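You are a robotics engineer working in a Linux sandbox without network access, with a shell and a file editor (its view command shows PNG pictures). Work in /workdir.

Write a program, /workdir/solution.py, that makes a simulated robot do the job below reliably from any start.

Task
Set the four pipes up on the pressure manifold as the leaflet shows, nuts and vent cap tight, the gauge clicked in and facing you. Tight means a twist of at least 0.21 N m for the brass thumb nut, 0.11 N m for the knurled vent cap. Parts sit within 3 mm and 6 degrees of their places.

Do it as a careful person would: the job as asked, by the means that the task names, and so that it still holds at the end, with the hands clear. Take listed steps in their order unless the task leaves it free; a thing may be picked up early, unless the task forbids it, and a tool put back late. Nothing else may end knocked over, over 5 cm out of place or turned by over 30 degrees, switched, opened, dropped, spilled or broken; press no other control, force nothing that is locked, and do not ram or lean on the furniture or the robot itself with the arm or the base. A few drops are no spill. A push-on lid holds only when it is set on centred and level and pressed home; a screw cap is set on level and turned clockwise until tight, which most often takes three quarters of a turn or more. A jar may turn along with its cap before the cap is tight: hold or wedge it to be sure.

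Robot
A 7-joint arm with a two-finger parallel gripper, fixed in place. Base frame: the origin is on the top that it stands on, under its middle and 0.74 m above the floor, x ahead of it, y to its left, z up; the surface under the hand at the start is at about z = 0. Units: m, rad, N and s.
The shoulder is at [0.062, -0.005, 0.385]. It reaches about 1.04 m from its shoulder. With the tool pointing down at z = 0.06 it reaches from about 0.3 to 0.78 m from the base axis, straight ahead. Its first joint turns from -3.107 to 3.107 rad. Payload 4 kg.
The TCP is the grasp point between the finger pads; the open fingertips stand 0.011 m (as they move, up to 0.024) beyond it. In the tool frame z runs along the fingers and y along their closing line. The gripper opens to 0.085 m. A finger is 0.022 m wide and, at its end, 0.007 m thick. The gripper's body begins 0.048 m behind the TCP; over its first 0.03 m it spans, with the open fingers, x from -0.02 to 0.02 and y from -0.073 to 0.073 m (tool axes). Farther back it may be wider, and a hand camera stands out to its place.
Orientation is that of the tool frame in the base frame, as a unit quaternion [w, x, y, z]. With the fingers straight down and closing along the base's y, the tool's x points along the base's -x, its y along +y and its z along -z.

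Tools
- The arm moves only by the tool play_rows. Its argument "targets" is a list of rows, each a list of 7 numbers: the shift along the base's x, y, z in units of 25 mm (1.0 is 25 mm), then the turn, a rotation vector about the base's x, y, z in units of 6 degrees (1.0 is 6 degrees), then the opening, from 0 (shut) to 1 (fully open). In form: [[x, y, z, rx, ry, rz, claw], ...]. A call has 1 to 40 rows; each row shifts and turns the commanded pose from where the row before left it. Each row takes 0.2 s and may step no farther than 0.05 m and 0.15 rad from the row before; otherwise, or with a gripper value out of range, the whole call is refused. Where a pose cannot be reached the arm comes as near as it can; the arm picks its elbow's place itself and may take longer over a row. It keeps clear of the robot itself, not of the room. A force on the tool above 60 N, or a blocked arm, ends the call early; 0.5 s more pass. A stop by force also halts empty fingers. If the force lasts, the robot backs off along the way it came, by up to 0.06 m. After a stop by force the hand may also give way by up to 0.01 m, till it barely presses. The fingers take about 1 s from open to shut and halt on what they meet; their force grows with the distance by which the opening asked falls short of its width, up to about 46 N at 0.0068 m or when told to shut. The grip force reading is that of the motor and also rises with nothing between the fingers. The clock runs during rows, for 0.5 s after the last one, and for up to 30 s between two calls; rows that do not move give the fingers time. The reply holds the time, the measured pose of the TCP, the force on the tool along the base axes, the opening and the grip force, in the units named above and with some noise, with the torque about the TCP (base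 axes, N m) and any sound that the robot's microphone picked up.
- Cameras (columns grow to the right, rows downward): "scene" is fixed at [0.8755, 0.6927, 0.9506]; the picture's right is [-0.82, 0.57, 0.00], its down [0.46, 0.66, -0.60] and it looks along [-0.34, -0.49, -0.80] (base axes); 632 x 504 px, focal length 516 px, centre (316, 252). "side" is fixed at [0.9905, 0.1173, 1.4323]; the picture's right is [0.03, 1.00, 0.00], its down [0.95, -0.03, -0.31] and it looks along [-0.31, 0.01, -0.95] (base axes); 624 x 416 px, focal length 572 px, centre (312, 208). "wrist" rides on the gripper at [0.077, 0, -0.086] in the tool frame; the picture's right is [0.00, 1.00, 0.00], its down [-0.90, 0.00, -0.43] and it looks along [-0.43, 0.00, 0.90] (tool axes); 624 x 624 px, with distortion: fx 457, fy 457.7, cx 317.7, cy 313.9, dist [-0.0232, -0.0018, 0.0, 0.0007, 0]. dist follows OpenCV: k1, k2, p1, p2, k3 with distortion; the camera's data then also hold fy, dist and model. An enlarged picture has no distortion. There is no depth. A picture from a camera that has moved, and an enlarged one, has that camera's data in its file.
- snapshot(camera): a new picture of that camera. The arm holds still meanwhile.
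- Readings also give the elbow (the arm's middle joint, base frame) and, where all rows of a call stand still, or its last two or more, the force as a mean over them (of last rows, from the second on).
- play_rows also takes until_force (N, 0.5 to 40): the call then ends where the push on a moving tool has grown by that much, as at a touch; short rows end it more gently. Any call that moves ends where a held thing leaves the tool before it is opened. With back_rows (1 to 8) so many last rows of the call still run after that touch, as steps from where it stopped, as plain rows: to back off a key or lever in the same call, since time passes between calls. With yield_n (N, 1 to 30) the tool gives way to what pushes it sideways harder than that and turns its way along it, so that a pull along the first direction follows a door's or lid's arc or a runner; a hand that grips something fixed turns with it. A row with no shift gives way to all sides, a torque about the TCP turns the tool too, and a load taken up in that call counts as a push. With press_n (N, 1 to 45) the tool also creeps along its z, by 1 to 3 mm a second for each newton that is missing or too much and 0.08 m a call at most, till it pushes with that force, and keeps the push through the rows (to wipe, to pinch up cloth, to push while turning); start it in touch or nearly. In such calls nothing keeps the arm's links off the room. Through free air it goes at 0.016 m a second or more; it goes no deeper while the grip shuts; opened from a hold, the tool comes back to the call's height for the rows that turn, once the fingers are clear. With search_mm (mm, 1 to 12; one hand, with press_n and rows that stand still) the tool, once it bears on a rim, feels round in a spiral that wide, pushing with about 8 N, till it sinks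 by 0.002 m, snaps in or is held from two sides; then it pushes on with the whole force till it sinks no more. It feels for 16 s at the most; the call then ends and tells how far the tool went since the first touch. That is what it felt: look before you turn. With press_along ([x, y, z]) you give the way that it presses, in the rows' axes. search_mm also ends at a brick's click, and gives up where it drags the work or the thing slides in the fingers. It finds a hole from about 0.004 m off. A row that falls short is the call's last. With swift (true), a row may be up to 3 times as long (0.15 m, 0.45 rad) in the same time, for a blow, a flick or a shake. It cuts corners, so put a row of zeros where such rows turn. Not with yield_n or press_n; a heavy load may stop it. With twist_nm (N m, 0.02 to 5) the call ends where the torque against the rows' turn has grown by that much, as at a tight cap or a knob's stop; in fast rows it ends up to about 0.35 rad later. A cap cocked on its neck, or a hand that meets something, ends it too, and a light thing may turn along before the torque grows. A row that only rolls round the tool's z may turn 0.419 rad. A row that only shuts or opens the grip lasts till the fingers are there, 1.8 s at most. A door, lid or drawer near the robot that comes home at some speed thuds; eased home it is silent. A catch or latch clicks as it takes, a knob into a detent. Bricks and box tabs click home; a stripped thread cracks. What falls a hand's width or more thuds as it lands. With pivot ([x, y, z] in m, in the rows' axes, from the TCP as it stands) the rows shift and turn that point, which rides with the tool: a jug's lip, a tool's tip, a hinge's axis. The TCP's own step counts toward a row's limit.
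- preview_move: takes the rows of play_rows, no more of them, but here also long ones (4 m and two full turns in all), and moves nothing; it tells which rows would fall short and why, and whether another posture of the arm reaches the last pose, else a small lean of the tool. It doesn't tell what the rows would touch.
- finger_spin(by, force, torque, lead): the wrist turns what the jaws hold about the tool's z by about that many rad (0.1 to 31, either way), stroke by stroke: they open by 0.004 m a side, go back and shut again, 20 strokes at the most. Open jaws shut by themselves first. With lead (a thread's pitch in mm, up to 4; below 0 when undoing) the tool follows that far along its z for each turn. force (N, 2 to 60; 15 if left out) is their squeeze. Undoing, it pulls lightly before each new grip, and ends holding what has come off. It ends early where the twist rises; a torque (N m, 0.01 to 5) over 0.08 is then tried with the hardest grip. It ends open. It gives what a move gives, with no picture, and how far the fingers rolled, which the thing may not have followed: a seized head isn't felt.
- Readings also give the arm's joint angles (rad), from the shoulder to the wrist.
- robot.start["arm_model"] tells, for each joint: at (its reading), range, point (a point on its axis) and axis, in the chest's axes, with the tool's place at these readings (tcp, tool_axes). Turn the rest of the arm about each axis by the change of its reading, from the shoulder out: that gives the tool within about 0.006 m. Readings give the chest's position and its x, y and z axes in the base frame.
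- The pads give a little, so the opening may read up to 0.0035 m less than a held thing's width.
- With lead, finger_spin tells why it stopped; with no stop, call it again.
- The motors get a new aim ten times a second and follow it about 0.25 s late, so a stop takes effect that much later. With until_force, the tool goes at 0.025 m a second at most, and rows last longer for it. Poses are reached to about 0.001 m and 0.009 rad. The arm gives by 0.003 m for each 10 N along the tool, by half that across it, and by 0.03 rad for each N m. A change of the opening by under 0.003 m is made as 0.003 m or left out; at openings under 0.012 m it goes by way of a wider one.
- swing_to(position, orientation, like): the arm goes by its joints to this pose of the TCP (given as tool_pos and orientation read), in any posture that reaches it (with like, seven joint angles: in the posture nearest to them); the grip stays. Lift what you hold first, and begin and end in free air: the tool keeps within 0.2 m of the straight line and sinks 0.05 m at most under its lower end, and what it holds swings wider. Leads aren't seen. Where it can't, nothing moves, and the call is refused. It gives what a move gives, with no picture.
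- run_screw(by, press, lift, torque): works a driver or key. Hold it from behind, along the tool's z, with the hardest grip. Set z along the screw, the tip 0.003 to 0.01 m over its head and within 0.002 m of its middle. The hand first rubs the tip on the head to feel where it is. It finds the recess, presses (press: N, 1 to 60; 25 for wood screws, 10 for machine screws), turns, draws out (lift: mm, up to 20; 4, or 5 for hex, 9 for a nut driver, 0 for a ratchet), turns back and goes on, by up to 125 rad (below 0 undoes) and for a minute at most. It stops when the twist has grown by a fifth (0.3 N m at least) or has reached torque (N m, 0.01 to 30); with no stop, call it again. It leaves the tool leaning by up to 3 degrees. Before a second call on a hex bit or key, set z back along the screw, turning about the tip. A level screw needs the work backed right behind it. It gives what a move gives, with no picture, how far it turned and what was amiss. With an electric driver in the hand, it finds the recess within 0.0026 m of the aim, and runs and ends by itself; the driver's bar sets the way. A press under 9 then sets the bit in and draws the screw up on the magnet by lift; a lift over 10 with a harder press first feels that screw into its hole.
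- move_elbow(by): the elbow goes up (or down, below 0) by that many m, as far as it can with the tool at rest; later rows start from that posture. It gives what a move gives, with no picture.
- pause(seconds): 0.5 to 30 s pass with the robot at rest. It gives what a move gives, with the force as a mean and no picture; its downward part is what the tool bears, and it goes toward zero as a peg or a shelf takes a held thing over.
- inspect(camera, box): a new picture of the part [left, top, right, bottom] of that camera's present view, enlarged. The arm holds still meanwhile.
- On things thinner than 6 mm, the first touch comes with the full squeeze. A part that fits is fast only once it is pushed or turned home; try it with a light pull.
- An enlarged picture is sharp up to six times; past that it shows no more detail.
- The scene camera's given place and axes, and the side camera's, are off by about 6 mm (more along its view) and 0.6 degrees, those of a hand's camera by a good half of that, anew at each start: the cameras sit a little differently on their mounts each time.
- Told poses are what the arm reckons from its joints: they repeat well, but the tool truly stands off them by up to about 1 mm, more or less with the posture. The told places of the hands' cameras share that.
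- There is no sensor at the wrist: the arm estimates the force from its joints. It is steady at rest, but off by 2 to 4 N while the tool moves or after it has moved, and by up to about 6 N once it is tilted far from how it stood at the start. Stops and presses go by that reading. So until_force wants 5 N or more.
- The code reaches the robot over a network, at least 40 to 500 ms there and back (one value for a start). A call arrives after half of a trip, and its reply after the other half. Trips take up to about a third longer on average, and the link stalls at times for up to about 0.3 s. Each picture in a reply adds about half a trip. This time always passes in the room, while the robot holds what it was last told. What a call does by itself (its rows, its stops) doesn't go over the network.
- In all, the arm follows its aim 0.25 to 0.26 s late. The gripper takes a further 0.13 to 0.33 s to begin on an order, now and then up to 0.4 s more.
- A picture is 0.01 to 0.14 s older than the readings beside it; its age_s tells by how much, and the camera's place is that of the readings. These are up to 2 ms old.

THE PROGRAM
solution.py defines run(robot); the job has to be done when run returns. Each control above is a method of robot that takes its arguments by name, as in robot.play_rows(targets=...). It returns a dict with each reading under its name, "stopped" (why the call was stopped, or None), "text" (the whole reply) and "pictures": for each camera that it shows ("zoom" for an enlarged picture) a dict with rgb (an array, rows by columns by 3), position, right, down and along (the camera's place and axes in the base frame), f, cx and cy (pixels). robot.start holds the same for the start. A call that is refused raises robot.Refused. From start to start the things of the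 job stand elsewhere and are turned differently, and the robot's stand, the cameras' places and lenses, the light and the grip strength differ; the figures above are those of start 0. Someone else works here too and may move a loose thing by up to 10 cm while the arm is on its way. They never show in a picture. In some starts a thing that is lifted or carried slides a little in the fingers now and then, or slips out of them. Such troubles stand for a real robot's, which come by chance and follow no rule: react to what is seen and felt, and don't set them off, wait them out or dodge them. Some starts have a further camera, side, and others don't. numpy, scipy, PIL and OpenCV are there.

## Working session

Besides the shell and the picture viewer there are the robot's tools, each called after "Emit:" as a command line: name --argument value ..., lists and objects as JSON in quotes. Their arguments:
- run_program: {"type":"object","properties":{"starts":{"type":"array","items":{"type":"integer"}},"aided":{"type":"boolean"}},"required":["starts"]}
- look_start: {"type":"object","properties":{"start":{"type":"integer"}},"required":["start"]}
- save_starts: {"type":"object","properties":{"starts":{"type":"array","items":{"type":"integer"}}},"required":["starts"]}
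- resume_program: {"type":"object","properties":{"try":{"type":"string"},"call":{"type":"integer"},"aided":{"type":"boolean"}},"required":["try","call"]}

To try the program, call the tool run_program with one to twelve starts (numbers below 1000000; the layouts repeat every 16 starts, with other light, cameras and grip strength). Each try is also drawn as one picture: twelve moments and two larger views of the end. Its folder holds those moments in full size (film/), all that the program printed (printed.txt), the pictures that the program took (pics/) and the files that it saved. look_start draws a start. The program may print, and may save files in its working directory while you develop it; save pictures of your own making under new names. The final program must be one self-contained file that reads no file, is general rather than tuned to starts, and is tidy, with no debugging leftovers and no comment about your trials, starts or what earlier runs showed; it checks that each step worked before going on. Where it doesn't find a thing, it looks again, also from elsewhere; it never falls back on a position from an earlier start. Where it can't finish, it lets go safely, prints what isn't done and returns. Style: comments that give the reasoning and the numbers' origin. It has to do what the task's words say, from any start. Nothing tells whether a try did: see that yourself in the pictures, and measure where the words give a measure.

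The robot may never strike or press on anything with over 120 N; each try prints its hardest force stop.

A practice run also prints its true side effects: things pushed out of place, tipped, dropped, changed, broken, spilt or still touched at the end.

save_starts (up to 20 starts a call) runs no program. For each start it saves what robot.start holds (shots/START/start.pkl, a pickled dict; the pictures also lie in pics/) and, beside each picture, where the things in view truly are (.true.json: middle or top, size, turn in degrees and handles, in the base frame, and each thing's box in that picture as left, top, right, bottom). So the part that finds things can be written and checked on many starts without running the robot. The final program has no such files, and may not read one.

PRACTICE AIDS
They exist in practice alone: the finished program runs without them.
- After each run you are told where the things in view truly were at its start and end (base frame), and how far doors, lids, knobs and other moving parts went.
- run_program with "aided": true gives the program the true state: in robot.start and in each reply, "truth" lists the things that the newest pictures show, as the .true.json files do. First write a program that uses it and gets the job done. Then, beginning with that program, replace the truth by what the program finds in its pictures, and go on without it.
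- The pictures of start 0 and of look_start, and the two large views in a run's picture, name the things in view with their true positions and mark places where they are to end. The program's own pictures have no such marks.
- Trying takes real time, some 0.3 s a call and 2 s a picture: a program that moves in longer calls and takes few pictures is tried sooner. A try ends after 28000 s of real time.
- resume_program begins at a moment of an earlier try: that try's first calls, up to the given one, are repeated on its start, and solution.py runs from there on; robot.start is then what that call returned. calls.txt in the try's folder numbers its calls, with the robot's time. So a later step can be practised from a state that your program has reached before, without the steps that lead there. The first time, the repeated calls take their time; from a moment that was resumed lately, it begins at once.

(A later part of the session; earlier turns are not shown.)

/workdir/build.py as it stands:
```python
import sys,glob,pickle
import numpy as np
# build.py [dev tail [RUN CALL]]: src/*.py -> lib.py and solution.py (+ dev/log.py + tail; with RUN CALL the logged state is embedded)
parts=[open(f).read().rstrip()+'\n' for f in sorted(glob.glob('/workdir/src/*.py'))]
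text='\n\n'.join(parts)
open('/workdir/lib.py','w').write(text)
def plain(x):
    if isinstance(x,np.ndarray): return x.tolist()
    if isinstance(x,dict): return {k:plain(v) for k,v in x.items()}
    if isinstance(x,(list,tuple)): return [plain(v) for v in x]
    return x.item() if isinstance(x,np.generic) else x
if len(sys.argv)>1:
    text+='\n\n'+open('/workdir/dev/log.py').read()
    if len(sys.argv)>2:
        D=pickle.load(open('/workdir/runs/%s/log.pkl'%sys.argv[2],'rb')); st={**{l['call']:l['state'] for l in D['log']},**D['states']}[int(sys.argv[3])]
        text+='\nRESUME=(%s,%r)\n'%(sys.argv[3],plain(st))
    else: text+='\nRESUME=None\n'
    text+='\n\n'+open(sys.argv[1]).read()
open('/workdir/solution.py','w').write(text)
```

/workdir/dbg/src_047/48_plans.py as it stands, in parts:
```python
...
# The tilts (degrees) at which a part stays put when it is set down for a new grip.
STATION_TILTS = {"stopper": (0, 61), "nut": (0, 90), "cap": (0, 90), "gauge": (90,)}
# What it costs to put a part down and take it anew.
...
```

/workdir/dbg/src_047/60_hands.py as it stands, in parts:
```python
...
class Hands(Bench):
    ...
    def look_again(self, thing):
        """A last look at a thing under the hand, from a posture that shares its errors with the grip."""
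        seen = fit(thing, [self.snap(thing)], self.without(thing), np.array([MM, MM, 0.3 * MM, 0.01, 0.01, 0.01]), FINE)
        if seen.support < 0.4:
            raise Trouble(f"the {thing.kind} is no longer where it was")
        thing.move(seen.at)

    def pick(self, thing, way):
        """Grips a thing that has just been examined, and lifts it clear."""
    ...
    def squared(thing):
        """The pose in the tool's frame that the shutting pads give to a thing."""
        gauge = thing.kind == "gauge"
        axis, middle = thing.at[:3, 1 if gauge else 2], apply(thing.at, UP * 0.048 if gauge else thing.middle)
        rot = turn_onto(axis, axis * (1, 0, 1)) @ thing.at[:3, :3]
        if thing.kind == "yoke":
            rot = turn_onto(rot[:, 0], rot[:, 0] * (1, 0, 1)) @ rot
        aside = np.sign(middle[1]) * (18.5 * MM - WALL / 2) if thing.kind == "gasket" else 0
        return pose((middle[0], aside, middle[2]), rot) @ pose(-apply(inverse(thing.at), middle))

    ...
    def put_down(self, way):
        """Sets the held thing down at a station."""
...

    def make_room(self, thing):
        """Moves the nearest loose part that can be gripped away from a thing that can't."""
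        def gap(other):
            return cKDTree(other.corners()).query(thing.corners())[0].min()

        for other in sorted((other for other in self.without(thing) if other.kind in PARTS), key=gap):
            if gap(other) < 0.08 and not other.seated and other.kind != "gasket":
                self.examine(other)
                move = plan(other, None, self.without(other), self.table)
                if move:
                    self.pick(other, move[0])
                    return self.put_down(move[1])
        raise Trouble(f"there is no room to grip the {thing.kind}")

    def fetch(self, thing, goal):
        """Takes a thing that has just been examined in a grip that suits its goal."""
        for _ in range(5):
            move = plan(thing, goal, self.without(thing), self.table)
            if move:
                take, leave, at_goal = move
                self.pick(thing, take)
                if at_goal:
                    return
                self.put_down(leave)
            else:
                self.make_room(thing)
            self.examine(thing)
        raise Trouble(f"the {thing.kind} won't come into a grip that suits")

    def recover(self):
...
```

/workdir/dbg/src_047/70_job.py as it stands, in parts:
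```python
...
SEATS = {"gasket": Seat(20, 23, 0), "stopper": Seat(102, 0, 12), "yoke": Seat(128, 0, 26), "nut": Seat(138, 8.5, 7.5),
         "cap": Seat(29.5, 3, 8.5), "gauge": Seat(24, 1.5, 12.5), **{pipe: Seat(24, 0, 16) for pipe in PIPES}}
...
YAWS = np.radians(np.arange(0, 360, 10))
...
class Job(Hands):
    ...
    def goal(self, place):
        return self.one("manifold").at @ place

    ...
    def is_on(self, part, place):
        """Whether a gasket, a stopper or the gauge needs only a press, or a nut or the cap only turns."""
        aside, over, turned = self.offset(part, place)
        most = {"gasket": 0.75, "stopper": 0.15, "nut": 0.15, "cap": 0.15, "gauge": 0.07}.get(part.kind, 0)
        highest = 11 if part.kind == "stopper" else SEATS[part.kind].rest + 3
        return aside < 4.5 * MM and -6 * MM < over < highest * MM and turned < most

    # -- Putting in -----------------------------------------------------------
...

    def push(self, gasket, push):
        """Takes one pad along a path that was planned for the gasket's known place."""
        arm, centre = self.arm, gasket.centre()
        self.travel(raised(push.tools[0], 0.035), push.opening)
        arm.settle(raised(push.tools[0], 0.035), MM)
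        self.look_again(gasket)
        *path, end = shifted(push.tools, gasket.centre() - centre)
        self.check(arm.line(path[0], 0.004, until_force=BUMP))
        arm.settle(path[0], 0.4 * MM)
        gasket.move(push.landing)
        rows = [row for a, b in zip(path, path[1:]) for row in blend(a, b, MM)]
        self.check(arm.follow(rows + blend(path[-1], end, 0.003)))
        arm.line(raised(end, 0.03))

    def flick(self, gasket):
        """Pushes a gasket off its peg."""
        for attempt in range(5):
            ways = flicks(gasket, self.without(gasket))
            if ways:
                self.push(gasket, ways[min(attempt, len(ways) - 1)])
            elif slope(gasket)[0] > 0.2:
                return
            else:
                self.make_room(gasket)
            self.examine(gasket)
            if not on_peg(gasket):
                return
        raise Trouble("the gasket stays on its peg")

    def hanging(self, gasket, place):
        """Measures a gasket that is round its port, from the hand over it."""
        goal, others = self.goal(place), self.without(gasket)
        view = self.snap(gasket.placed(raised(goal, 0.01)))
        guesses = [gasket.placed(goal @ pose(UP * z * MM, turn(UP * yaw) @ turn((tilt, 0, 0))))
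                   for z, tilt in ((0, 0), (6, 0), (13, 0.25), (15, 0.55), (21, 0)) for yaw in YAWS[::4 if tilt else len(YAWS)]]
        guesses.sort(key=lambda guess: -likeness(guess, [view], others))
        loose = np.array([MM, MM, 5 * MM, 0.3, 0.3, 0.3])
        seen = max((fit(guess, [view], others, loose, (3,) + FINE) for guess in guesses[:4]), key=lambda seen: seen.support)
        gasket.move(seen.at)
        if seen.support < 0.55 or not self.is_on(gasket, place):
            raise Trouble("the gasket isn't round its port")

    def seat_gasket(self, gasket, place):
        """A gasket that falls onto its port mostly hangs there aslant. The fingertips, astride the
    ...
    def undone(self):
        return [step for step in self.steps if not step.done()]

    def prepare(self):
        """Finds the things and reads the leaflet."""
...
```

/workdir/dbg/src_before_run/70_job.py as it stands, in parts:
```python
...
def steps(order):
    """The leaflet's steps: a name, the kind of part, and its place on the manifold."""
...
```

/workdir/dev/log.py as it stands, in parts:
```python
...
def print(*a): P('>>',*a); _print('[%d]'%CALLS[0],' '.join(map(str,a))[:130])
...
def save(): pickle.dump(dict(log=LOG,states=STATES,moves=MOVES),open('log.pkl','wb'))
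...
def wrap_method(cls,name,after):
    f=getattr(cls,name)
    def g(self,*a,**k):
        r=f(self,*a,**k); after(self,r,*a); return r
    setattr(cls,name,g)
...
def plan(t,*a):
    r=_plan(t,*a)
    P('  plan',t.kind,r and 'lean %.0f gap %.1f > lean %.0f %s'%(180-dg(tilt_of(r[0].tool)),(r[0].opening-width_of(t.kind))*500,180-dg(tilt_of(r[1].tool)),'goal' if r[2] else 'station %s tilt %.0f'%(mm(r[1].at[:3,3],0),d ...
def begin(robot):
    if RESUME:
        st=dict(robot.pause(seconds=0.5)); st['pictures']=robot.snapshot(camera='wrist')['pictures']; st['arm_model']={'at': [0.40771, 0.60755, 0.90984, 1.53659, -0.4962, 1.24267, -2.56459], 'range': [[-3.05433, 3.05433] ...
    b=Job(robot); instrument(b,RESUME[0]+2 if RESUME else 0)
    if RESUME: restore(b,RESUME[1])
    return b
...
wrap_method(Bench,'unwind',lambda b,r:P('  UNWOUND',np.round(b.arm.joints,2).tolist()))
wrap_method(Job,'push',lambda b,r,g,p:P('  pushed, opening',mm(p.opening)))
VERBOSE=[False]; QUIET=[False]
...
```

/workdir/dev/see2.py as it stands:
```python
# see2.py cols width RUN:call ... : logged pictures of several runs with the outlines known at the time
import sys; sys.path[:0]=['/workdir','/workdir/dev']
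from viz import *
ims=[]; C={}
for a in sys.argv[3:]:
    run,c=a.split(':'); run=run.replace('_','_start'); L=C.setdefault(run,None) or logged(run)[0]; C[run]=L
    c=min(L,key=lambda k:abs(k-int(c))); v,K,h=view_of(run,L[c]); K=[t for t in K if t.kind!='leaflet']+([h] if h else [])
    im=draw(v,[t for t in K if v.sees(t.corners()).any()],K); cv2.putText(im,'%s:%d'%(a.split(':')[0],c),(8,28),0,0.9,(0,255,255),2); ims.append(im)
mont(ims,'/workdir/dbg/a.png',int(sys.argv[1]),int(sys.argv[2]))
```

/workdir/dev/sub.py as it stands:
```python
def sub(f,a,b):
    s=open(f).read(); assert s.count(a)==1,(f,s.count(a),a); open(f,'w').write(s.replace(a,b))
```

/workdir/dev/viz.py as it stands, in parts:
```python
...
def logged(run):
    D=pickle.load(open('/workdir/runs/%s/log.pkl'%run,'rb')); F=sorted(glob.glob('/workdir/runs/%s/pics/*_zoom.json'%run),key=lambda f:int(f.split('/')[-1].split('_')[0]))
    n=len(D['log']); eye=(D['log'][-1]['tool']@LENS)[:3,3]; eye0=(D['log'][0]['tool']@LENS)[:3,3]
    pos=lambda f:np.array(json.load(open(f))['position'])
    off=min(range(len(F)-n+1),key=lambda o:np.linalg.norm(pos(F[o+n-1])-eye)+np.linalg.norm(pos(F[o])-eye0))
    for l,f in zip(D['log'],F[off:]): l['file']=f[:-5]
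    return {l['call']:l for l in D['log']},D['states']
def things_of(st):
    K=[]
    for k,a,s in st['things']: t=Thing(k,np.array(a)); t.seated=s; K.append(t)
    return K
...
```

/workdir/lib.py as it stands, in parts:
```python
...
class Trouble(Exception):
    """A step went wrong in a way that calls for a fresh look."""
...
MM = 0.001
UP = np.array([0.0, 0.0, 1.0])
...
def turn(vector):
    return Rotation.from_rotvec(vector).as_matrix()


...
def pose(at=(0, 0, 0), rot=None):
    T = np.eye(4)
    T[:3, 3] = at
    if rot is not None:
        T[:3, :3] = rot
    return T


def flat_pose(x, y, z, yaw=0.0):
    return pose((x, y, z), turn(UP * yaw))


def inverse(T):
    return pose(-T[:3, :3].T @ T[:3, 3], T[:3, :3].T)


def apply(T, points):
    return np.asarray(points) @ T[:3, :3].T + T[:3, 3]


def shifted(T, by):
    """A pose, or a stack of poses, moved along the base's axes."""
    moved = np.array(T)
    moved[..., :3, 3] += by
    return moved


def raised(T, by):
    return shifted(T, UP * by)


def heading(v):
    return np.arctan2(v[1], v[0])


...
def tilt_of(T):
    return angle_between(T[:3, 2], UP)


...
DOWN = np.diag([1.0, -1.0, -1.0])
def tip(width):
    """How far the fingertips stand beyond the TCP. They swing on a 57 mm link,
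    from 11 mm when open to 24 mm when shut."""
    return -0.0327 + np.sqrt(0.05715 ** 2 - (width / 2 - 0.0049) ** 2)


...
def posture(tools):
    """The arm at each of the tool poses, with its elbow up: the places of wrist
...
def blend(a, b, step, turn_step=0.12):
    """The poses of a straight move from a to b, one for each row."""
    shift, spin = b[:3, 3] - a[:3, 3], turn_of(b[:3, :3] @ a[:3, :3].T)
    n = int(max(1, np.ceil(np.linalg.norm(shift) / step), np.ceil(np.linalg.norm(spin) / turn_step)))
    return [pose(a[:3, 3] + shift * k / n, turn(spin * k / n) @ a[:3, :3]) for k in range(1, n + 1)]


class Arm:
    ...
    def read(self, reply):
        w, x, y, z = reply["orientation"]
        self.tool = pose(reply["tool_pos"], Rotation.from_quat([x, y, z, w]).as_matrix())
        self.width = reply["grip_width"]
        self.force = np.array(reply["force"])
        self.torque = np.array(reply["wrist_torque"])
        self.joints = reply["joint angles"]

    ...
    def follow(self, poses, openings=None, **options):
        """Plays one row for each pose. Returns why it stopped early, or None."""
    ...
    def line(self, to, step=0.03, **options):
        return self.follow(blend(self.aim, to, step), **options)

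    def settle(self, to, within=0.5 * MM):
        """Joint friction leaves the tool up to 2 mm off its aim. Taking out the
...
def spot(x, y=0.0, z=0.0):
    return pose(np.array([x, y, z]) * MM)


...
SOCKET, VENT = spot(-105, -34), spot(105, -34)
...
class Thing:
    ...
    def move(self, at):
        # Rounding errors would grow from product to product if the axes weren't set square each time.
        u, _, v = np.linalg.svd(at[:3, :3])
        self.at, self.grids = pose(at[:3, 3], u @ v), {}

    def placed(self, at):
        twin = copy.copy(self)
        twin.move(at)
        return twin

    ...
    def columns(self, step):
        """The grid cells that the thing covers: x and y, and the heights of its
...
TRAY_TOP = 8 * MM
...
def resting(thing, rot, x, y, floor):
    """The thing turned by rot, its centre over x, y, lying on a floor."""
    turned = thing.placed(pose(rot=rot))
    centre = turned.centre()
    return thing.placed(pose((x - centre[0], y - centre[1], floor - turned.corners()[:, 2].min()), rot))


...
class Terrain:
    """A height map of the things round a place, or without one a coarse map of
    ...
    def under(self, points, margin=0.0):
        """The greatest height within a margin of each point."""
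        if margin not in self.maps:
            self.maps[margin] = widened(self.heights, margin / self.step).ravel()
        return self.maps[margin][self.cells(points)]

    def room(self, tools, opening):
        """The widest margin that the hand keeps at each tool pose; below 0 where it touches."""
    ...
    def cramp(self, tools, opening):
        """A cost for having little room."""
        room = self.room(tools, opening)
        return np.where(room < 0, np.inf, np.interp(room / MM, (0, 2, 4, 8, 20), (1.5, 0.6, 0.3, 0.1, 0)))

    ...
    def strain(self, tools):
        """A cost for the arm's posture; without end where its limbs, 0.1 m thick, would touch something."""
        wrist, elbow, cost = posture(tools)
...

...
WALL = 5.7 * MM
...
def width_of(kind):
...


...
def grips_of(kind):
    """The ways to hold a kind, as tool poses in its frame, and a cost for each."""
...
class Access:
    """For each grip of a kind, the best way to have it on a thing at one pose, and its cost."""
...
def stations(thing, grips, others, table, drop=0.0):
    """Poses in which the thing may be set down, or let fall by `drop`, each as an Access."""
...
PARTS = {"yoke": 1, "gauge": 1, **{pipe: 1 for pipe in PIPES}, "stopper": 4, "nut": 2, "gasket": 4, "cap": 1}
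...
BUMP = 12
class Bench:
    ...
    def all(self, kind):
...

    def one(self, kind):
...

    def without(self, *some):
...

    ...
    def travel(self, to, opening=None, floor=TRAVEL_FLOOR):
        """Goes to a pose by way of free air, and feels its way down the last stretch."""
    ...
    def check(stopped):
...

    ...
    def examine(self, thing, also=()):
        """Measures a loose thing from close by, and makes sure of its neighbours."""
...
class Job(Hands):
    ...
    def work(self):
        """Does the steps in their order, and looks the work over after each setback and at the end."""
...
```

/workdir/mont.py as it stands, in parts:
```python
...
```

View /workdir/dbg/a.png

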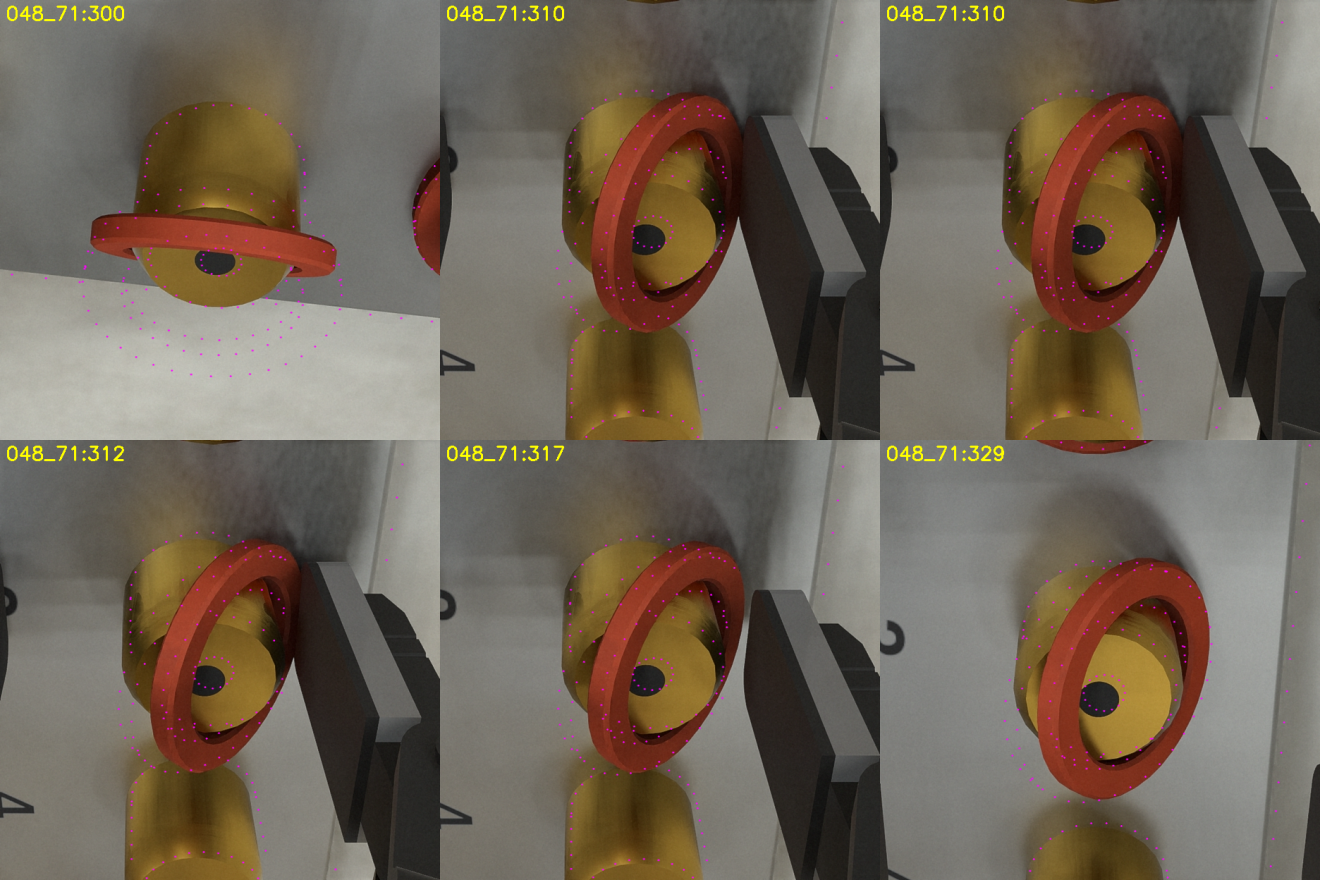

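```bash
cd /workdir; git mv 2>/dev/null; mv src/65_gasket.py src/55_push.py; cat > src/55_push.py <<'EOF'
# ---------------------------------------------------------------------------
# Pushing with the fingertips
# ---------------------------------------------------------------------------

# A gasket lies on a ledge, 12 mm over the tray, round a boss that fills its
# bore. One pad presses 1.5 mm into its rim and lifts that side over the boss.
# These are the pad's places: ahead of the rim, and its tip's height over the
# gasket's underside (mm).
LIFT = ((-2, -6.5), (1.5, -6.5))
# The gasket then tips forward by 37 degrees. Pushed level, the rubber would dig in like a
# strut and shove the tray, so the pad goes on in downward strokes that lever its front up.
SHOVE = ((6, 5), (10, 5), (9.5, 7.5), (14, 5), (13, 7.5), (17.5, 5), (16.5, 7), (21, 5), (20, 6.5), (24, 5), (36, 5))
# The gasket's outer radius.
RIM = 18.5 * MM
# How far a part is pushed at a time when it can't be gripped where it lies.
NUDGE = 0.03

Push = collections.namedtuple("Push", "cost tools opening landing")


def slope(gasket):
    """The sine of a gasket's tilt, and the heading in which it falls."""
    downhill = gasket.at[:2, 2] * np.sign(gasket.at[2, 2])
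    return np.hypot(*downhill), heading(downhill)


def on_peg(gasket):
    """Whether it lies level on its ledge, or has tipped by 32 to 46 degrees and still hangs round the boss."""
    tilt = slope(gasket)[0]
    return gasket.centre()[2] > 0.018 and (tilt < 0.2 or 0.53 < tilt < 0.72)


def pushes(frame, path, landing, cost, terrain, opening):
    """Each way to take the tip of one pad, or of both when they are shut, along a path of x and z in a frame."""
    # The hand may lean along the pad's face, where the arm's reach calls for it.
    for side, lean in itertools.product((-1, 1), (0, 0.12, -0.12, 0.24, -0.24)):
        rot = turn((lean, 0, 0)) @ turn(UP * side * np.pi / 2) @ DOWN
        tools = np.array([frame @ pose((x + opening / 2, 0, z) - rot[:, 2] * tip(opening), rot) for x, z in path])
        swept = np.array([tools[0], tools[2], *blend(tools[2], tools[-1], 0.011)])
        total = (cost + 3 * abs(lean) + (terrain.strain(swept) + 0.3 * posture(raised(swept, 0.13))[2]).max()
                 + terrain.cramp(raised(swept, 1.5 * MM), opening).max())
        if np.isfinite(total):
            yield Push(total, tools, opening, landing)


def flicks(gasket, others):
    """Ways to push the gasket off its peg, the best first."""
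    terrain, found = Terrain(others, gasket.centre()), []
    (grips, costs), (tilt, downhill) = grips_of("gasket"), slope(gasket)
    # One that has tipped has come about 15 mm from its peg's middle.
    path, yaws, foot = ((SHOVE, downhill + np.radians([0, -15, 15]), (-0.015, 0, 0.5 * MM)) if tilt > 0.2
                        else (LIFT + SHOVE, np.radians(np.arange(0, 360, 15)), (0, 0, -1.5 * MM)))
    for yaw in yaws:
        frame = pose(gasket.centre(), turn(UP * yaw)) @ pose(foot)
        # It lands with its front on the tray and its back on the ledge.
        landing = frame @ pose((0.031, 0, -0.006), turn((0, 0.35, 0)))
        spots = apply(frame, [(0.033 + r * np.cos(a), r * np.sin(a), 0) for r in (0, 0.011, 0.022) for a in np.linspace(-2, 2, 13)])
        if terrain.under(spots, 2 * MM).max() < 0.012:
            cost = (Access("gasket", grips, landing, terrain).costs + costs).min() + 0.5 * np.ptp(terrain.under(spots)) / TRAY_TOP
            found += pushes(frame, np.array(path) * MM - (RIM, 0), landing, cost, terrain, 0.052)
    return sorted(found, key=lambda push: push.cost)


def rightings(gasket, over_port, others):
    """Ways to level a gasket that hangs steeply on its port, the best first. The shut fingertips
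    bear down on its high side and draw that outward, till the ring lies centred on the port's top."""
    frame = pose(over_port[:3, 3], turn(UP * (slope(gasket)[1] + np.pi)))
    corners = apply(inverse(frame), gasket.corners())
    x, _, z = corners[corners[:, 2].argmax()]
    path = ((x, z + 4 * MM), (x, z - MM), (RIM + 1.5 * MM, 2.5 * MM))
    return sorted(pushes(frame, path, gasket.at, 0, Terrain(others, gasket.centre()), 0), key=lambda push: push.cost)


def nudges(part, others, table):
    """Ways to push a part into the open with the fingers shut, the best first. A gasket on edge falls flat."""
    terrain, found = Terrain(others, part.centre()), []
    (grips, costs), (xy, _, under) = grips_of(part.kind), part.columns(2 * MM)
    for yaw in np.radians(np.arange(0, 360, 15)):
        frame = flat_pose(*part.centre()[:2], 0, yaw)
        ahead, corners = frame[:2, 0], apply(inverse(frame), part.corners())
        blocked = max((terrain.under(xy + ahead * way) > under + 3 * MM).mean() for way in np.linspace(0.2, 1, 5) * NUDGE)
        to = part.centre()[:2] + ahead * NUDGE
        if blocked > 0.04 or cv2.pointPolygonTest(cv2.convexHull(np.float32(table)), to.tolist(), False) < 0:
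            continue
        landing = resting(part, np.eye(3) if part.kind == "gasket" else part.at[:3, :3], *to, terrain.under(to)).at
        # One push may not be enough, so it also counts how low the things round its new place are.
        crowd = np.minimum(terrain.under(to + np.mgrid[-5:6, -5:6].reshape(2, -1).T * 0.012), 0.05).mean()
        cost = min((Access(part.kind, grips, landing, terrain).costs + costs).min(), 4) + 40 * crowd + 20 * blocked
        low, high = corners[:, 2].min(), corners[:, 2].max()
        for share in (0.2, 0.5, 0.8):
            # The backs of the shut fingers stand 13 mm from their middle.
            z = low + share * (high - low)
            x = corners[corners[:, 2] > z, 0].min() - 0.017
            found += pushes(frame, [(x + way, z) for way in (0, 0.005, 0.01, NUDGE + 0.007)], landing, cost + share, terrain, 0)
    return sorted(found, key=lambda push: push.cost)
EOF
python - <<'EOF'
import sys; sys.path[:0]=['dev']
from sub import sub
sub('src/70_job.py','''    def push(self, gasket, push):
        """Takes one pad along a path that was planned for the gasket's known place."""
        arm, centre = self.arm, gasket.centre()
        self.travel(raised(push.tools[0], 0.035), push.opening)
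        arm.settle(raised(push.tools[0], 0.035), MM)
        self.look_again(gasket)
        *path, end = shifted(push.tools, gasket.centre() - centre)
        self.check(arm.line(path[0], 0.004, until_force=BUMP))
        arm.settle(path[0], 0.4 * MM)
        gasket.move(push.landing)
        rows = [row for a, b in zip(path, path[1:]) for row in blend(a, b, MM)]
        self.check(arm.follow(rows + blend(path[-1], end, 0.003)))
        arm.line(raised(end, 0.03))

''','')
sub('src/70_job.py','''            elif slope(gasket)[0] > 0.2:
                return
            else:
                self.make_room(gasket)
''','''            elif slope(gasket)[0] > 0.2:
                return
            elif not self.make_room(gasket):
                break
''')
sub('src/70_job.py','''        guesses = [gasket.placed(goal @ pose(UP * z * MM, turn(UP * yaw) @ turn((tilt, 0, 0))))
                   for z, tilt in ((0, 0), (6, 0), (13, 0.25), (15, 0.55), (21, 0)) for yaw in YAWS[::4 if tilt else len(YAWS)]]
''','''        # The steeper it hangs, the farther down the slope its middle lies.
        guesses = [gasket.placed(goal @ flat_pose(0, 0, z * MM, yaw) @ pose((0, -7 * MM * tilt ** 2, 0), turn((tilt, 0, 0))))
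                   for z, tilt in ((0, 0), (6, 0), (13, 0.25), (15, 0.55), (15, 0.8), (21, 0)) for yaw in YAWS[::4 if tilt else len(YAWS)]]
''')
sub('src/70_job.py','''        most = {"gasket": 0.75, "stopper": 0.15, "nut": 0.15, "cap": 0.15, "gauge": 0.07}.get(part.kind, 0)
        highest = 11 if part.kind == "stopper" else SEATS[part.kind].rest + 3
        return aside < 4.5 * MM and -6 * MM < over < highest * MM and turned < most
''','''        most = {"gasket": 0.95, "stopper": 0.15, "nut": 0.15, "cap": 0.15, "gauge": 0.07}.get(part.kind, 0)
        highest = 11 if part.kind == "stopper" else SEATS[part.kind].rest + 3
        return aside < (4.5 + 3 * turned ** 2) * MM and -6 * MM < over < highest * MM and turned < most
''')
sub('src/60_hands.py','''    def make_room(self, thing):
        """Moves the nearest loose part that can be gripped away from a thing that can't."""
''','''    def push(self, thing, push):
        """Takes the fingertips along a path that was planned for the thing's known place."""
        arm, centre = self.arm, thing.centre()
        self.travel(raised(push.tools[0], 0.035), push.opening)
        arm.settle(raised(push.tools[0], 0.035), MM)
        self.look_again(thing)
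        *path, end = shifted(push.tools, thing.centre() - centre)
        self.check(arm.line(path[0], 0.004, until_force=BUMP))
        arm.settle(path[0], 0.4 * MM)
        thing.move(push.landing)
        rows = [row for a, b in zip(path, path[1:]) for row in blend(a, b, MM)]
        self.check(arm.follow(rows + blend(path[-1], end, 0.003)))
        arm.line(raised(end, 0.03))

    def make_room(self, thing):
        """Moves the nearest loose part that can be gripped away from a thing. Returns whether there was one."""
''')
sub('src/60_hands.py','''                    self.pick(other, move[0])
                    return self.put_down(move[1])
        raise Trouble(f"there is no room to grip the {thing.kind}")
''','''                    self.pick(other, move[0])
                    self.put_down(move[1])
                    return True
        return False

    def free(self, thing):
        """Helps a thing that can't be taken: by moving a loose neighbour where that will do, else by pushing it."""
        fixed = [other for other in self.without(thing) if other.seated or other.kind not in PARTS]
        if plan(thing, None, fixed, self.table) and self.make_room(thing):
            return
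        ways = nudges(thing, self.without(thing), self.table)
        if ways:
            self.push(thing, ways[0])
        elif not self.make_room(thing):
            raise Trouble(f"there is no room to grip the {thing.kind}")
''')
sub('src/60_hands.py','''            else:
                self.make_room(thing)
            self.examine(thing)
''','''            else:
                self.free(thing)
            self.examine(thing)
''')
sub('src/60_hands.py','''(18.5 * MM - WALL / 2)''','''(RIM - WALL / 2)''')
sub('dev/log.py',"wrap_method(Job,'push',","wrap_method(Hands,'push',")
EOF
cat > dev/t_right.py <<'EOF'
def tr(name,near):
    tt=[x for x in TRUTH['now'] if name in x['name']]
    return min(tt,key=lambda x:np.linalg.norm(x['centre']-near)) if tt else None
def run(robot):
    b=begin(robot); prepare(b); arm=b.arm
    try:
        step=b.undone()[0]; place=step.place
        g=min(b.all('gasket'),key=lambda x:np.linalg.norm(x.centre()-b.goal(place)[:3,3])); b.hanging(g,place)
        b.seat_gasket(g,place)
    except Trouble as e: print('GIVING UP',e)
    finally: save()
EOF
python build.py dev/t_right.py 047_start71 297
```

```text
(no output)
```

Emit:
resume_program --try "047_start71" --call 297 --aided true

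```text
start 71: the program ran to its end; ended at 560 s after 43 calls; force stops 0; side effects: none; picture: runs/049_start71/film.png
truly, at the start (base frame, m): pressure manifold middle [0.49, 0.05, 0.077], turned 90.0 degrees; flat gasket middle [0.605, -0.185, 0.022], turned 90.0 degrees; blue test pipe middle [0.674, -0.368, 0.045], turned -54.0 degrees; brass stopper middle [0.5, -0.406, 0.019], turned 178.0 degrees; flat gasket middle [0.535, -0.185, 0.022], turned 90.0 degrees; green test pipe middle [0.509, -0.12, 0.045], turned -107.0 degrees; brass stopper middle [0.535, -0.26, 0.028], turned 90.0 degrees; flat gasket middle [0.465, -0.185, 0.022], turned 90.0 degrees; black test pipe middle [0.642, 0.084, 0.045], turned 120.0 degrees; brass stopper middle [0.463, -0.276, 0.028], turned 169.0 degrees; flat gasket middle [0.395, -0.185, 0.022], turned 90.0 degrees; yellow test pipe middle [0.619, -0.069, 0.045], turned -89.0 degrees; brass stopper middle [0.445, -0.449, 0.02], turned -108.0 degrees; clamp yoke middle [0.528, 0.301, 0.025], turned -176.0 degrees; brass thumb nut middle [0.633, 0.369, 0.016], turned -137.0 degrees; brass thumb nut middle [0.521, 0.364, 0.016], turned -117.0 degrees
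truly, at the end (base frame, m): pressure manifold middle [0.49, 0.05, 0.077], turned 90.0 degrees; flat gasket middle [0.466, 0.025, 0.023], turned 84.0 degrees; blue test pipe middle [0.674, -0.368, 0.045], turned -54.0 degrees; brass stopper middle [0.5, -0.406, 0.019], turned 177.0 degrees; flat gasket middle [0.527, -0.198, 0.022], turned 92.0 degrees; green test pipe middle [0.509, -0.12, 0.045], turned -107.0 degrees; brass stopper middle [0.53, -0.273, 0.028], turned 92.0 degrees; flat gasket middle [0.466, 0.074, 0.023], turned 90.0 degrees; black test pipe middle [0.642, 0.084, 0.045], turned 120.0 degrees; brass stopper middle [0.459, -0.292, 0.028], turned 171.0 degrees; flat gasket middle [0.466, -0.025, 0.023], turned 95.0 degrees; yellow test pipe middle [0.619, -0.069, 0.045], turned -89.0 degrees; brass stopper middle [0.445, -0.449, 0.02], turned -108.0 degrees; clamp yoke middle [0.528, 0.301, 0.025], turned -176.0 degrees; brass thumb nut middle [0.633, 0.369, 0.016], turned -137.0 degrees; brass thumb nut middle [0.521, 0.364, 0.016], turned -117.0 degrees
```

```bash
cd /workdir; grep -v TRUTH runs/049_start71/dev.txt
```

```text
[300 0s]   hanging [2.7, 13.9] tilt 36.8 err [-1.0, -0.7, 0.2] tilt 38
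[301 0s]   hanging [2.7, 14.0] tilt 36.9 err [-1.0, -0.7, 0.3] tilt 38
[311 514s]   pushed, opening 0.0
[312 514s]   hanging [1.1, 14.0] tilt 31.7 err [0.0, -0.4, 0.3] tilt 32
[320 528s]   pushed, opening 0.0
[321 528s]   hanging [1.1, 13.7] tilt 26.9 err [-0.8, -0.4, 0.0] tilt 27
[326 535s]   track manifold [0.9, 1.0] 0.01 sup 0.69
[329 540s]   STOP row 9: force F [2.0, -1.4, 2.6]
[331 543s]   hanging [0.2, 11.3] tilt 11.5 err [-0.5, -0.2, -0.4] tilt 12
[336 553s]   track manifold [0.2, -0.7] -0.01 sup 0.66
[340 560s]   hanging [0.1, 0.8] tilt 0.1 err [-0.3, -0.1, 0.2] tilt 0
```

```bash
cd /workdir; python - <<'EOF'
import sys; sys.path[:0]=['dev']
from sub import sub
sub('src/55_push.py','''    path = ((x, z + 4 * MM), (x, z - MM), (RIM + 1.5 * MM, 2.5 * MM))
''','''    path = ((x, z + 4 * MM), (x, z - MM), (RIM + 1.5 * MM, 2 * MM), (RIM + 3.5 * MM, -3 * MM))
''')
sub('src/55_push.py','''    bear down on its high side and draw that outward, till the ring lies centred on the port's top."""''',
'''    bear down on its high side and draw that outward, past the edge of the port's top."""''')
EOF
cat > dev/t_right.py <<'EOF'
def tr(name,near):
    tt=[x for x in TRUTH['now'] if name in x['name']]
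    return min(tt,key=lambda x:np.linalg.norm(x['centre']-near)) if tt else None
def steepen(b,g,place,x):
    frame=pose(raised(b.goal(place),0.021)[:3,3],turn(UP*(slope(g)[1]+np.pi)))
    p=min(pushes(frame,np.array(((-3,-18),(x,-18),(x,-17),(-4,-17)))*MM-(RIM,0),g.at,0,Terrain(b.without(g),g.centre()),0.05),key=lambda p:p.cost)
    b.push(g,p)
def run(robot):
    b=begin(robot); prepare(b); arm=b.arm
    try:
        step=b.undone()[0]; place=step.place
        step.part=g=min(b.all('gasket'),key=lambda x:np.linalg.norm(x.centre()-b.goal(place)[:3,3])); b.hanging(g,place)
        if X: steepen(b,g,place,X)
        b.steps=b.steps[:3]; b.work()
    except Trouble as e: print('GIVING UP',e)
    finally: save()
X=3.5
EOF
python build.py dev/t_right.py 047_start71 297
```

```text
(no output)
```

Emit:
resume_program --try "047_start71" --call 297 --aided true

```text
start 71: the program ran to its end; ended at 555 s after 40 calls; force stops 0; side effects: none; picture: runs/050_start71/film.png
truly, at the start (base frame, m): pressure manifold middle [0.49, 0.05, 0.077], turned 90.0 degrees; flat gasket middle [0.605, -0.185, 0.022], turned 90.0 degrees; blue test pipe middle [0.674, -0.368, 0.045], turned -54.0 degrees; brass stopper middle [0.5, -0.406, 0.019], turned 178.0 degrees; flat gasket middle [0.535, -0.185, 0.022], turned 90.0 degrees; green test pipe middle [0.509, -0.12, 0.045], turned -107.0 degrees; brass stopper middle [0.535, -0.26, 0.028], turned 90.0 degrees; flat gasket middle [0.465, -0.185, 0.022], turned 90.0 degrees; black test pipe middle [0.642, 0.084, 0.045], turned 120.0 degrees; brass stopper middle [0.463, -0.276, 0.028], turned 169.0 degrees; flat gasket middle [0.395, -0.185, 0.022], turned 90.0 degrees; yellow test pipe middle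 [0.619, -0.069, 0.045], turned -89.0 degrees; brass stopper middle [0.445, -0.449, 0.02], turned -108.0 degrees; clamp yoke middle [0.528, 0.301, 0.025], turned -176.0 degrees; brass thumb nut middle [0.633, 0.369, 0.016], turned -137.0 degrees; brass thumb nut middle [0.521, 0.364, 0.016], turned -117.0 degrees
truly, at the end (base frame, m): pressure manifold middle [0.49, 0.05, 0.077], turned 90.0 degrees; flat gasket middle [0.466, 0.025, 0.023], turned 84.0 degrees; blue test pipe middle [0.674, -0.368, 0.045], turned -54.0 degrees; brass stopper middle [0.5, -0.406, 0.019], turned 177.0 degrees; flat gasket middle [0.527, -0.198, 0.022], turned 92.0 degrees; green test pipe middle [0.509, -0.12, 0.045], turned -107.0 degrees; brass stopper middle [0.53, -0.273, 0.028], turned 92.0 degrees; flat gasket middle [0.466, 0.075, 0.023], turned 88.0 degrees; black test pipe middle [0.642, 0.084, 0.045], turned 120.0 degrees; brass stopper middle [0.459, -0.292, 0.028], turned 171.0 degrees; flat gasket middle [0.466, -0.025, 0.023], turned 95.0 degrees; yellow test pipe middle [0.619, -0.069, 0.045], turned -89.0 degrees; brass stopper middle [0.445, -0.449, 0.02], turned -108.0 degrees; clamp yoke middle [0.528, 0.301, 0.025], turned -176.0 degrees; brass thumb nut middle [0.633, 0.369, 0.016], turned -137.0 degrees; brass thumb nut middle [0.521, 0.364, 0.016], turned -117.0 degrees
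```

```bash
cd /workdir; grep -v TRUTH runs/050_start71/dev.txt
```

```text
[300 0s]   hanging [2.7, 13.9] tilt 36.8 err [-1.0, -0.7, 0.2] tilt 38
[311 517s]   pushed, opening 50.0
[319 527s]   track manifold [0.9, 0.7] 0.05 sup 0.62
[319 527s] examined gasket [464.3, 74.4, 36.1] tilt 27.4 err [-0.7, -0.6, 0.1] tilt 27
[320 527s]   hanging [1.4, 13.1] tilt 27.2 err [-0.7, -0.1, -0.5] tilt 27
[330 545s]   pushed, opening 0.0
[331 545s]   hanging [0.7, 1.0] tilt 0.2 err [0.0, -0.2, 0.3] tilt 0
[331 545s] == gasket on port 3 (real 46 cpu 2 rss 161)
[337 554s]   track manifold [-0.3, 0.2] -0.01 sup 0.56
[337 554s] reviewed; undone []
```

```bash
cd /workdir; python - <<'EOF'
import sys; sys.path[:0]=['dev']
from sub import sub
sub('dev/t_right.py',"((-3,-18),(x,-18),(x,-17),(-4,-17))","((-3,-18),(x,-18.5),(x,-19),(-4,-18))")
EOF
python build.py dev/t_right.py 047_start71 297
```

```text
(no output)
```

Emit:
resume_program --try "047_start71" --call 297 --aided true

```text
start 71: the program ran to its end; ended at 552 s after 37 calls; force stops 0; side effects: none; picture: runs/051_start71/film.png
truly, at the start (base frame, m): pressure manifold middle [0.49, 0.05, 0.077], turned 90.0 degrees; flat gasket middle [0.605, -0.185, 0.022], turned 90.0 degrees; blue test pipe middle [0.674, -0.368, 0.045], turned -54.0 degrees; brass stopper middle [0.5, -0.406, 0.019], turned 178.0 degrees; flat gasket middle [0.535, -0.185, 0.022], turned 90.0 degrees; green test pipe middle [0.509, -0.12, 0.045], turned -107.0 degrees; brass stopper middle [0.535, -0.26, 0.028], turned 90.0 degrees; flat gasket middle [0.465, -0.185, 0.022], turned 90.0 degrees; black test pipe middle [0.642, 0.084, 0.045], turned 120.0 degrees; brass stopper middle [0.463, -0.276, 0.028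], turned 169.0 degrees; flat gasket middle [0.395, -0.185, 0.022], turned 90.0 degrees; yellow test pipe middle [0.619, -0.069, 0.045], turned -89.0 degrees; brass stopper middle [0.445, -0.449, 0.02], turned -108.0 degrees; clamp yoke middle [0.528, 0.301, 0.025], turned -176.0 degrees; brass thumb nut middle [0.633, 0.369, 0.016], turned -137.0 degrees; brass thumb nut middle [0.521, 0.364, 0.016], turned -117.0 degrees
truly, at the end (base frame, m): pressure manifold middle [0.49, 0.05, 0.077], turned 90.0 degrees; flat gasket middle [0.466, 0.025, 0.023], turned 84.0 degrees; blue test pipe middle [0.674, -0.368, 0.045], turned -54.0 degrees; brass stopper middle [0.5, -0.406, 0.019], turned 177.0 degrees; flat gasket middle [0.527, -0.198, 0.022], turned 92.0 degrees; green test pipe middle [0.509, -0.12, 0.045], turned -107.0 degrees; brass stopper middle [0.53, -0.273, 0.028], turned 92.0 degrees; flat gasket middle [0.466, 0.075, 0.023], turned 92.0 degrees; black test pipe middle [0.642, 0.084, 0.045], turned 120.0 degrees; brass stopper middle [0.459, -0.292, 0.028], turned 171.0 degrees; flat gasket middle [0.466, -0.025, 0.023], turned 95.0 degrees; yellow test pipe middle [0.619, -0.069, 0.045], turned -89.0 degrees; brass stopper middle [0.445, -0.449, 0.02], turned -108.0 degrees; clamp yoke middle [0.528, 0.301, 0.025], turned -176.0 degrees; brass thumb nut middle [0.633, 0.369, 0.016], turned -137.0 degrees; brass thumb nut middle [0.521, 0.364, 0.016], turned -117.0 degrees
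```

```bash
cd /workdir; grep -v TRUTH runs/051_start71/dev.txt
```

```text
[300 0s]   hanging [2.7, 13.9] tilt 36.8 err [-1.0, -0.7, 0.2] tilt 38
[311 516s]   pushed, opening 50.0
[319 527s]   track manifold [0.6, 0.8] 0.04 sup 0.63
[319 527s] examined gasket [462.2, 74.4, 36.5] tilt 40.1 err [-0.8, -0.6, 0.5] tilt 40
[320 527s]   hanging [2.8, 13.8] tilt 40.0 err [-0.6, -0.4, 0.2] tilt 40
[327 542s]   pushed, opening 0.0
[328 542s]   hanging [0.7, 0.3] tilt 0.2 err [-0.1, -0.5, -0.3] tilt 0
[328 542s] == gasket on port 3 (real 42 cpu 2 rss 163)
[334 551s]   track manifold [0.0, 0.1] 0.0 sup 0.57
[334 551s] reviewed; undone []
```

```bash
cd /workdir; grep -n "plan .* None" runs/0[34]*/dev.txt | awk -F: '{print $1, $3}' | sort | uniq -c | awk '{print $2,$3,$6}' | awk '!s[$1$3]++'; cat > /tmp/d.py <<'EOF'
import sys,time; sys.path[:0]=['/workdir','/workdir/dev']
from viz import *
import re
for run in sys.argv[1:]:
    lines=open('runs/%s/dev.txt'%run).read().split('\n'); k=[i for i,l in enumerate(lines) if re.search('plan .* None',l)][0]
    print(lines[k-1]); c=int(lines[k][1:].split()[0]); kind=lines[k].split('plan ')[1][:-5]
    L,S=logged(run); st=L[min(x for x in L if x>c)]['state']; K=things_of(st); table=np.array(st['table'])
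    at=np.array(eval(re.search(r'\[[-\d., ]+\] tilt',lines[k-1]).group(0)[:-5]))/1e3
    t=min((x for x in K if x.kind==kind),key=lambda x:np.linalg.norm(x.centre()-at)); O=[x for x in K if x is not t]
    t0=time.time(); print('alone',bool(plan(t,None,[o for o in O if o.seated or o.kind not in PARTS],table)), 'plan',bool(plan(t,None,O,table)))
    W=nudges(t,O,table); print(run,len(W),'%.1fs'%(time.time()-t0),'in manifold frame',(apply(inverse(K[0].at),t.centre())*1e3).round())
    for w in W[:40:5]:
        p=(inverse(K[0].at)@w.tools@pose(UP*tip(0)))[:,:3,3]*1e3
        print('  %.2f'%w.cost,p[0].round(),p[-1].round(),'lean %.0f'%(180-np.degrees(tilt_of(w.tools[0]))))
EOF
python build.py; python /tmp/d.py 047_start71 044_start55
```

```text
runs/038_start1/dev.txt [564 stopper
runs/038_start9/dev.txt [208 gasket
runs/043_start31/dev.txt [183 gasket
runs/044_start55/dev.txt [1333 gauge
runs/047_start71/dev.txt [376 gasket
[376 630s] examined gasket [449.9, 72.1, 39.5] tilt 88.5 err [-0.1, -0.9, 0.5] tilt 90
alone False plan False
047_start71 96 3.0s in manifold frame [23. 39. 39.]
  2.35 [-3. 24. 50.] [29. 43. 50.] lean 0
  2.57 [17. 18. 50.] [27. 54. 50.] lean 0
  2.71 [-7. 31. 50.] [28. 41. 50.] lean 7
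  2.85 [17. 18. 50.] [27. 54. 50.] lean 7
  2.92 [17. 18. 50.] [27. 54. 50.] lean 7
  2.94 [-7. 31. 50.] [28. 41. 50.] lean 7
  3.06 [48. 25. 50.] [16. 43. 50.] lean 7
  3.17 [36. 17. 50.] [17. 49. 50.] lean 7
[1333 2186s] examined gauge [589.7, -36.2, 11.2] tilt 90.5 
alone False plan False
044_start55 193 8.6s in manifold frame [-87. -99.  10.]
  0.60 [-36. -85.   3.] [-72. -94.   3.] lean 0
  0.84 [ -38. -112.    3.] [ -74. -102.    3.] lean 0
  0.95 [-124.  -77.    3.] [-92. -96.   3.] lean 7
  1.01 [-139.  -98.   10.] [-102.  -99.   10.] lean 0
  1.07 [-35. -99.   3.] [-72. -99.   3.] lean 7
  1.20 [-36. -85.  17.] [-72. -94.  17.] lean 0
  1.25 [ -38. -112.    3.] [ -74. -102.    3.] lean 7
  1.29 [-134.  -86.   10.] [-98. -96.  10.] lean 7
```

```bash
cd /workdir; grep -n -B12 -A6 -m1 "plan gauge None" runs/044_start55/dev.txt | cut -c1-150; cat >> /tmp/d.py <<'EOF'
    grips,gc=grips_of(kind); T=Terrain(O,t.centre()); A=Access(kind,grips,t.at,T); print('taking',A.costs.min(), (inverse(K[0].at)@t.at).round(2))
    tools=A.tools[:,0]; ok=(tools[:,2,2]<-0.4)&(np.abs(tools[:,2,1])<0.52); print(ok.sum(),np.isfinite(T.strain(tools[ok])).sum(), (T.room(tools[ok],0.053)>=0).sum())
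    print('stations',[round(float(s.costs.min()),2) for s in stations(t,grips,O,table)])
EOF
python /tmp/d.py 044_start55 | tail -8; python dev/see2.py 2 500 044_55:1329 044_55:1332
```

```text
240-[1289 2121s]   in hand gauge w 47.2 moved [0.5, -0.2, -1.7] [-0.1, -1.7, 0.0] sup 0.52
241-[1293 2128s]   in hand gauge w 47.2 moved [-0.6, 0.2, -0.2] [-0.0, -1.9, -0.0] sup 0.50
242-[1294 2128s]   track manifold [0.4, -0.7] -0.02 sup 0.62
243-[1298 2133s]   STOP row 4: force F [1.3, 0.0, 1.3]
244-[1299 2142s]   STOP row 3: it sank and bears again, or is held from two sides F [-0.8, 1.5, 0.5]
245-[1300 2145s]   STOP row 11: force F [-0.4, 2.2, 1.6]
246-[1307 2156s] >> gauge: the gauge doesn't click in; trying again.
247-[1307 2156s] RECOVER held None w 62.0 tool [544.0, -60.0, 126.0]
248-[1315 2167s]   track manifold [-0.2, 1.0] -0.04 sup 0.55
249-[1315 2167s] reviewed; undone ['gauge']
250-[1324 2176s]   track manifold [-0.2, -0.3] 0.07 sup 0.55
251-[1333 2186s] examined gauge [589.7, -36.2, 11.2] tilt 90.5 
252:[1333 2186s]   plan gauge None
253-[1333 2186s] >> gauge: there is no room to grip the gauge; trying again.
254-[1333 2186s] RECOVER held None w 85.3 tool [623.0, 20.0, 139.0]
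255-[1341 2202s]   track manifold [0.2, 0.4] -0.03 sup 0.54
256-[1341 2202s] reviewed; undone ['gauge']
257-[1349 2210s] examined gauge [589.6, -36.5, 11.1] tilt 89.8 
258-[1349 2210s]   plan gauge None
  1.25 [ -38. -112.    3.] [ -74. -102.    3.] lean 7
  1.29 [-134.  -86.   10.] [-98. -96.  10.] lean 7
taking 0.07547520737817875 [[ 0.35  0.01  0.94 -0.12]
 [-0.94 -0.05  0.35 -0.11]
 [ 0.05 -1.   -0.01  0.01]
 [ 0.    0.    0.    1.  ]]
756 662 154
stations [0.02, 0.0, 0.0, 0.0, 0.0, 0.0, 0.02, 0.0, 0.0, 0.0, 0.0, 0.0, 0.0, 0.0, 0.0, 0.0, 0.0, 0.02, 0.0, 0.0, 0.0, 0.0, 0.0, 0.02, 0.03, 0.07, 0.06, 0.02, 0.0, 0.0, 0.03, 0.07, 0.06, 0.02, 0.0, 0.0]
```

View /workdir/dbg/a.png

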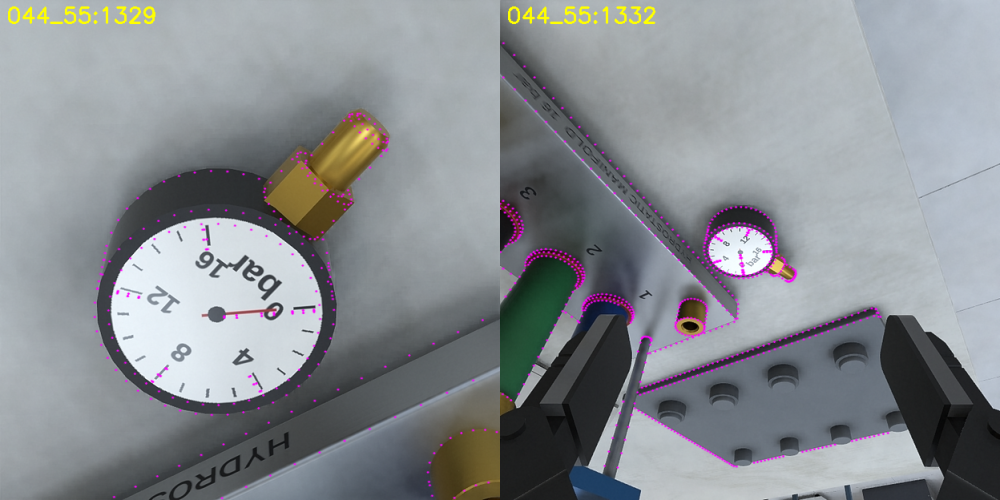

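```bash
cd /workdir; python - <<'EOF'
import sys; sys.path[:0]=['dev']
from sub import sub
sub('src/48_plans.py','"gauge": (90,)}','"gauge": (90, -90)}')
EOF
cat >> /tmp/d.py <<'EOF'
    goal=raised(K[0].at@SOCKET@spot(0,0,24),1.5*MM)
    for n in range(4):
        t0=time.time(); r=plan(t,goal,O,table); print('lean %.0f gap %.1f > lean %.0f %s'%(180-np.degrees(tilt_of(r[0].tool)),(r[0].opening-width_of(t.kind))*500,180-np.degrees(tilt_of(r[1].tool)),'goal' if r[2] else 'station %s tilt %.0f'%((r[1].at[:3,3]*1e3).round(),np.degrees(tilt_of(r[1].at)))),'%.1fs'%(time.time()-t0))
        if r[2]: break
        t.move(r[1].at)
EOF
python build.py; python /tmp/d.py 044_start55 | tail -4
cat > dev/t_right.py <<'EOF'
def run(robot):
    b=begin(robot); prepare(b); arm=b.arm
    try:
        step=b.undone()[0]; place=step.place
        step.part=g=min(b.all('gasket'),key=lambda x:np.linalg.norm(x.centre()-b.goal(place)[:3,3]))
        b.steps=b.steps[:3]; b.work()
    except Trouble as e: print('GIVING UP',e)
    finally: save()
EOF
python build.py dev/t_right.py 047_start71 352
```

```text
756 662 154
stations [0.02, 0.0, 0.0, 0.0, 0.0, 0.0, 0.02, 0.0, 0.0, 0.0, 0.0, 0.0, 0.02, 0.0, 0.0, 0.0, 0.0, 0.0, 0.02, 0.0, 0.0, 0.0, 0.0, 0.0, 0.0, 0.0, 0.0, 0.0, 0.0, 0.02, 0.0, 0.0, 0.0, 0.0, 0.0, 0.02, 0.0, 0.0, 0.0, 0.0, 0.0, 0.02, 0.0, 0.0, 0.0, 0.0, 0.0, 0.02, 0.03, 0.07, 0.06, 0.02, 0.0, 0.0, 0.03, 0.07, 0.06, 0.02, 0.0, 0.0]
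lean 3 gap 7.0 > lean 0 station [ 482. -299.   18.] tilt 90 4.1s
lean 60 gap 7.0 > lean 30 goal 4.0s
```

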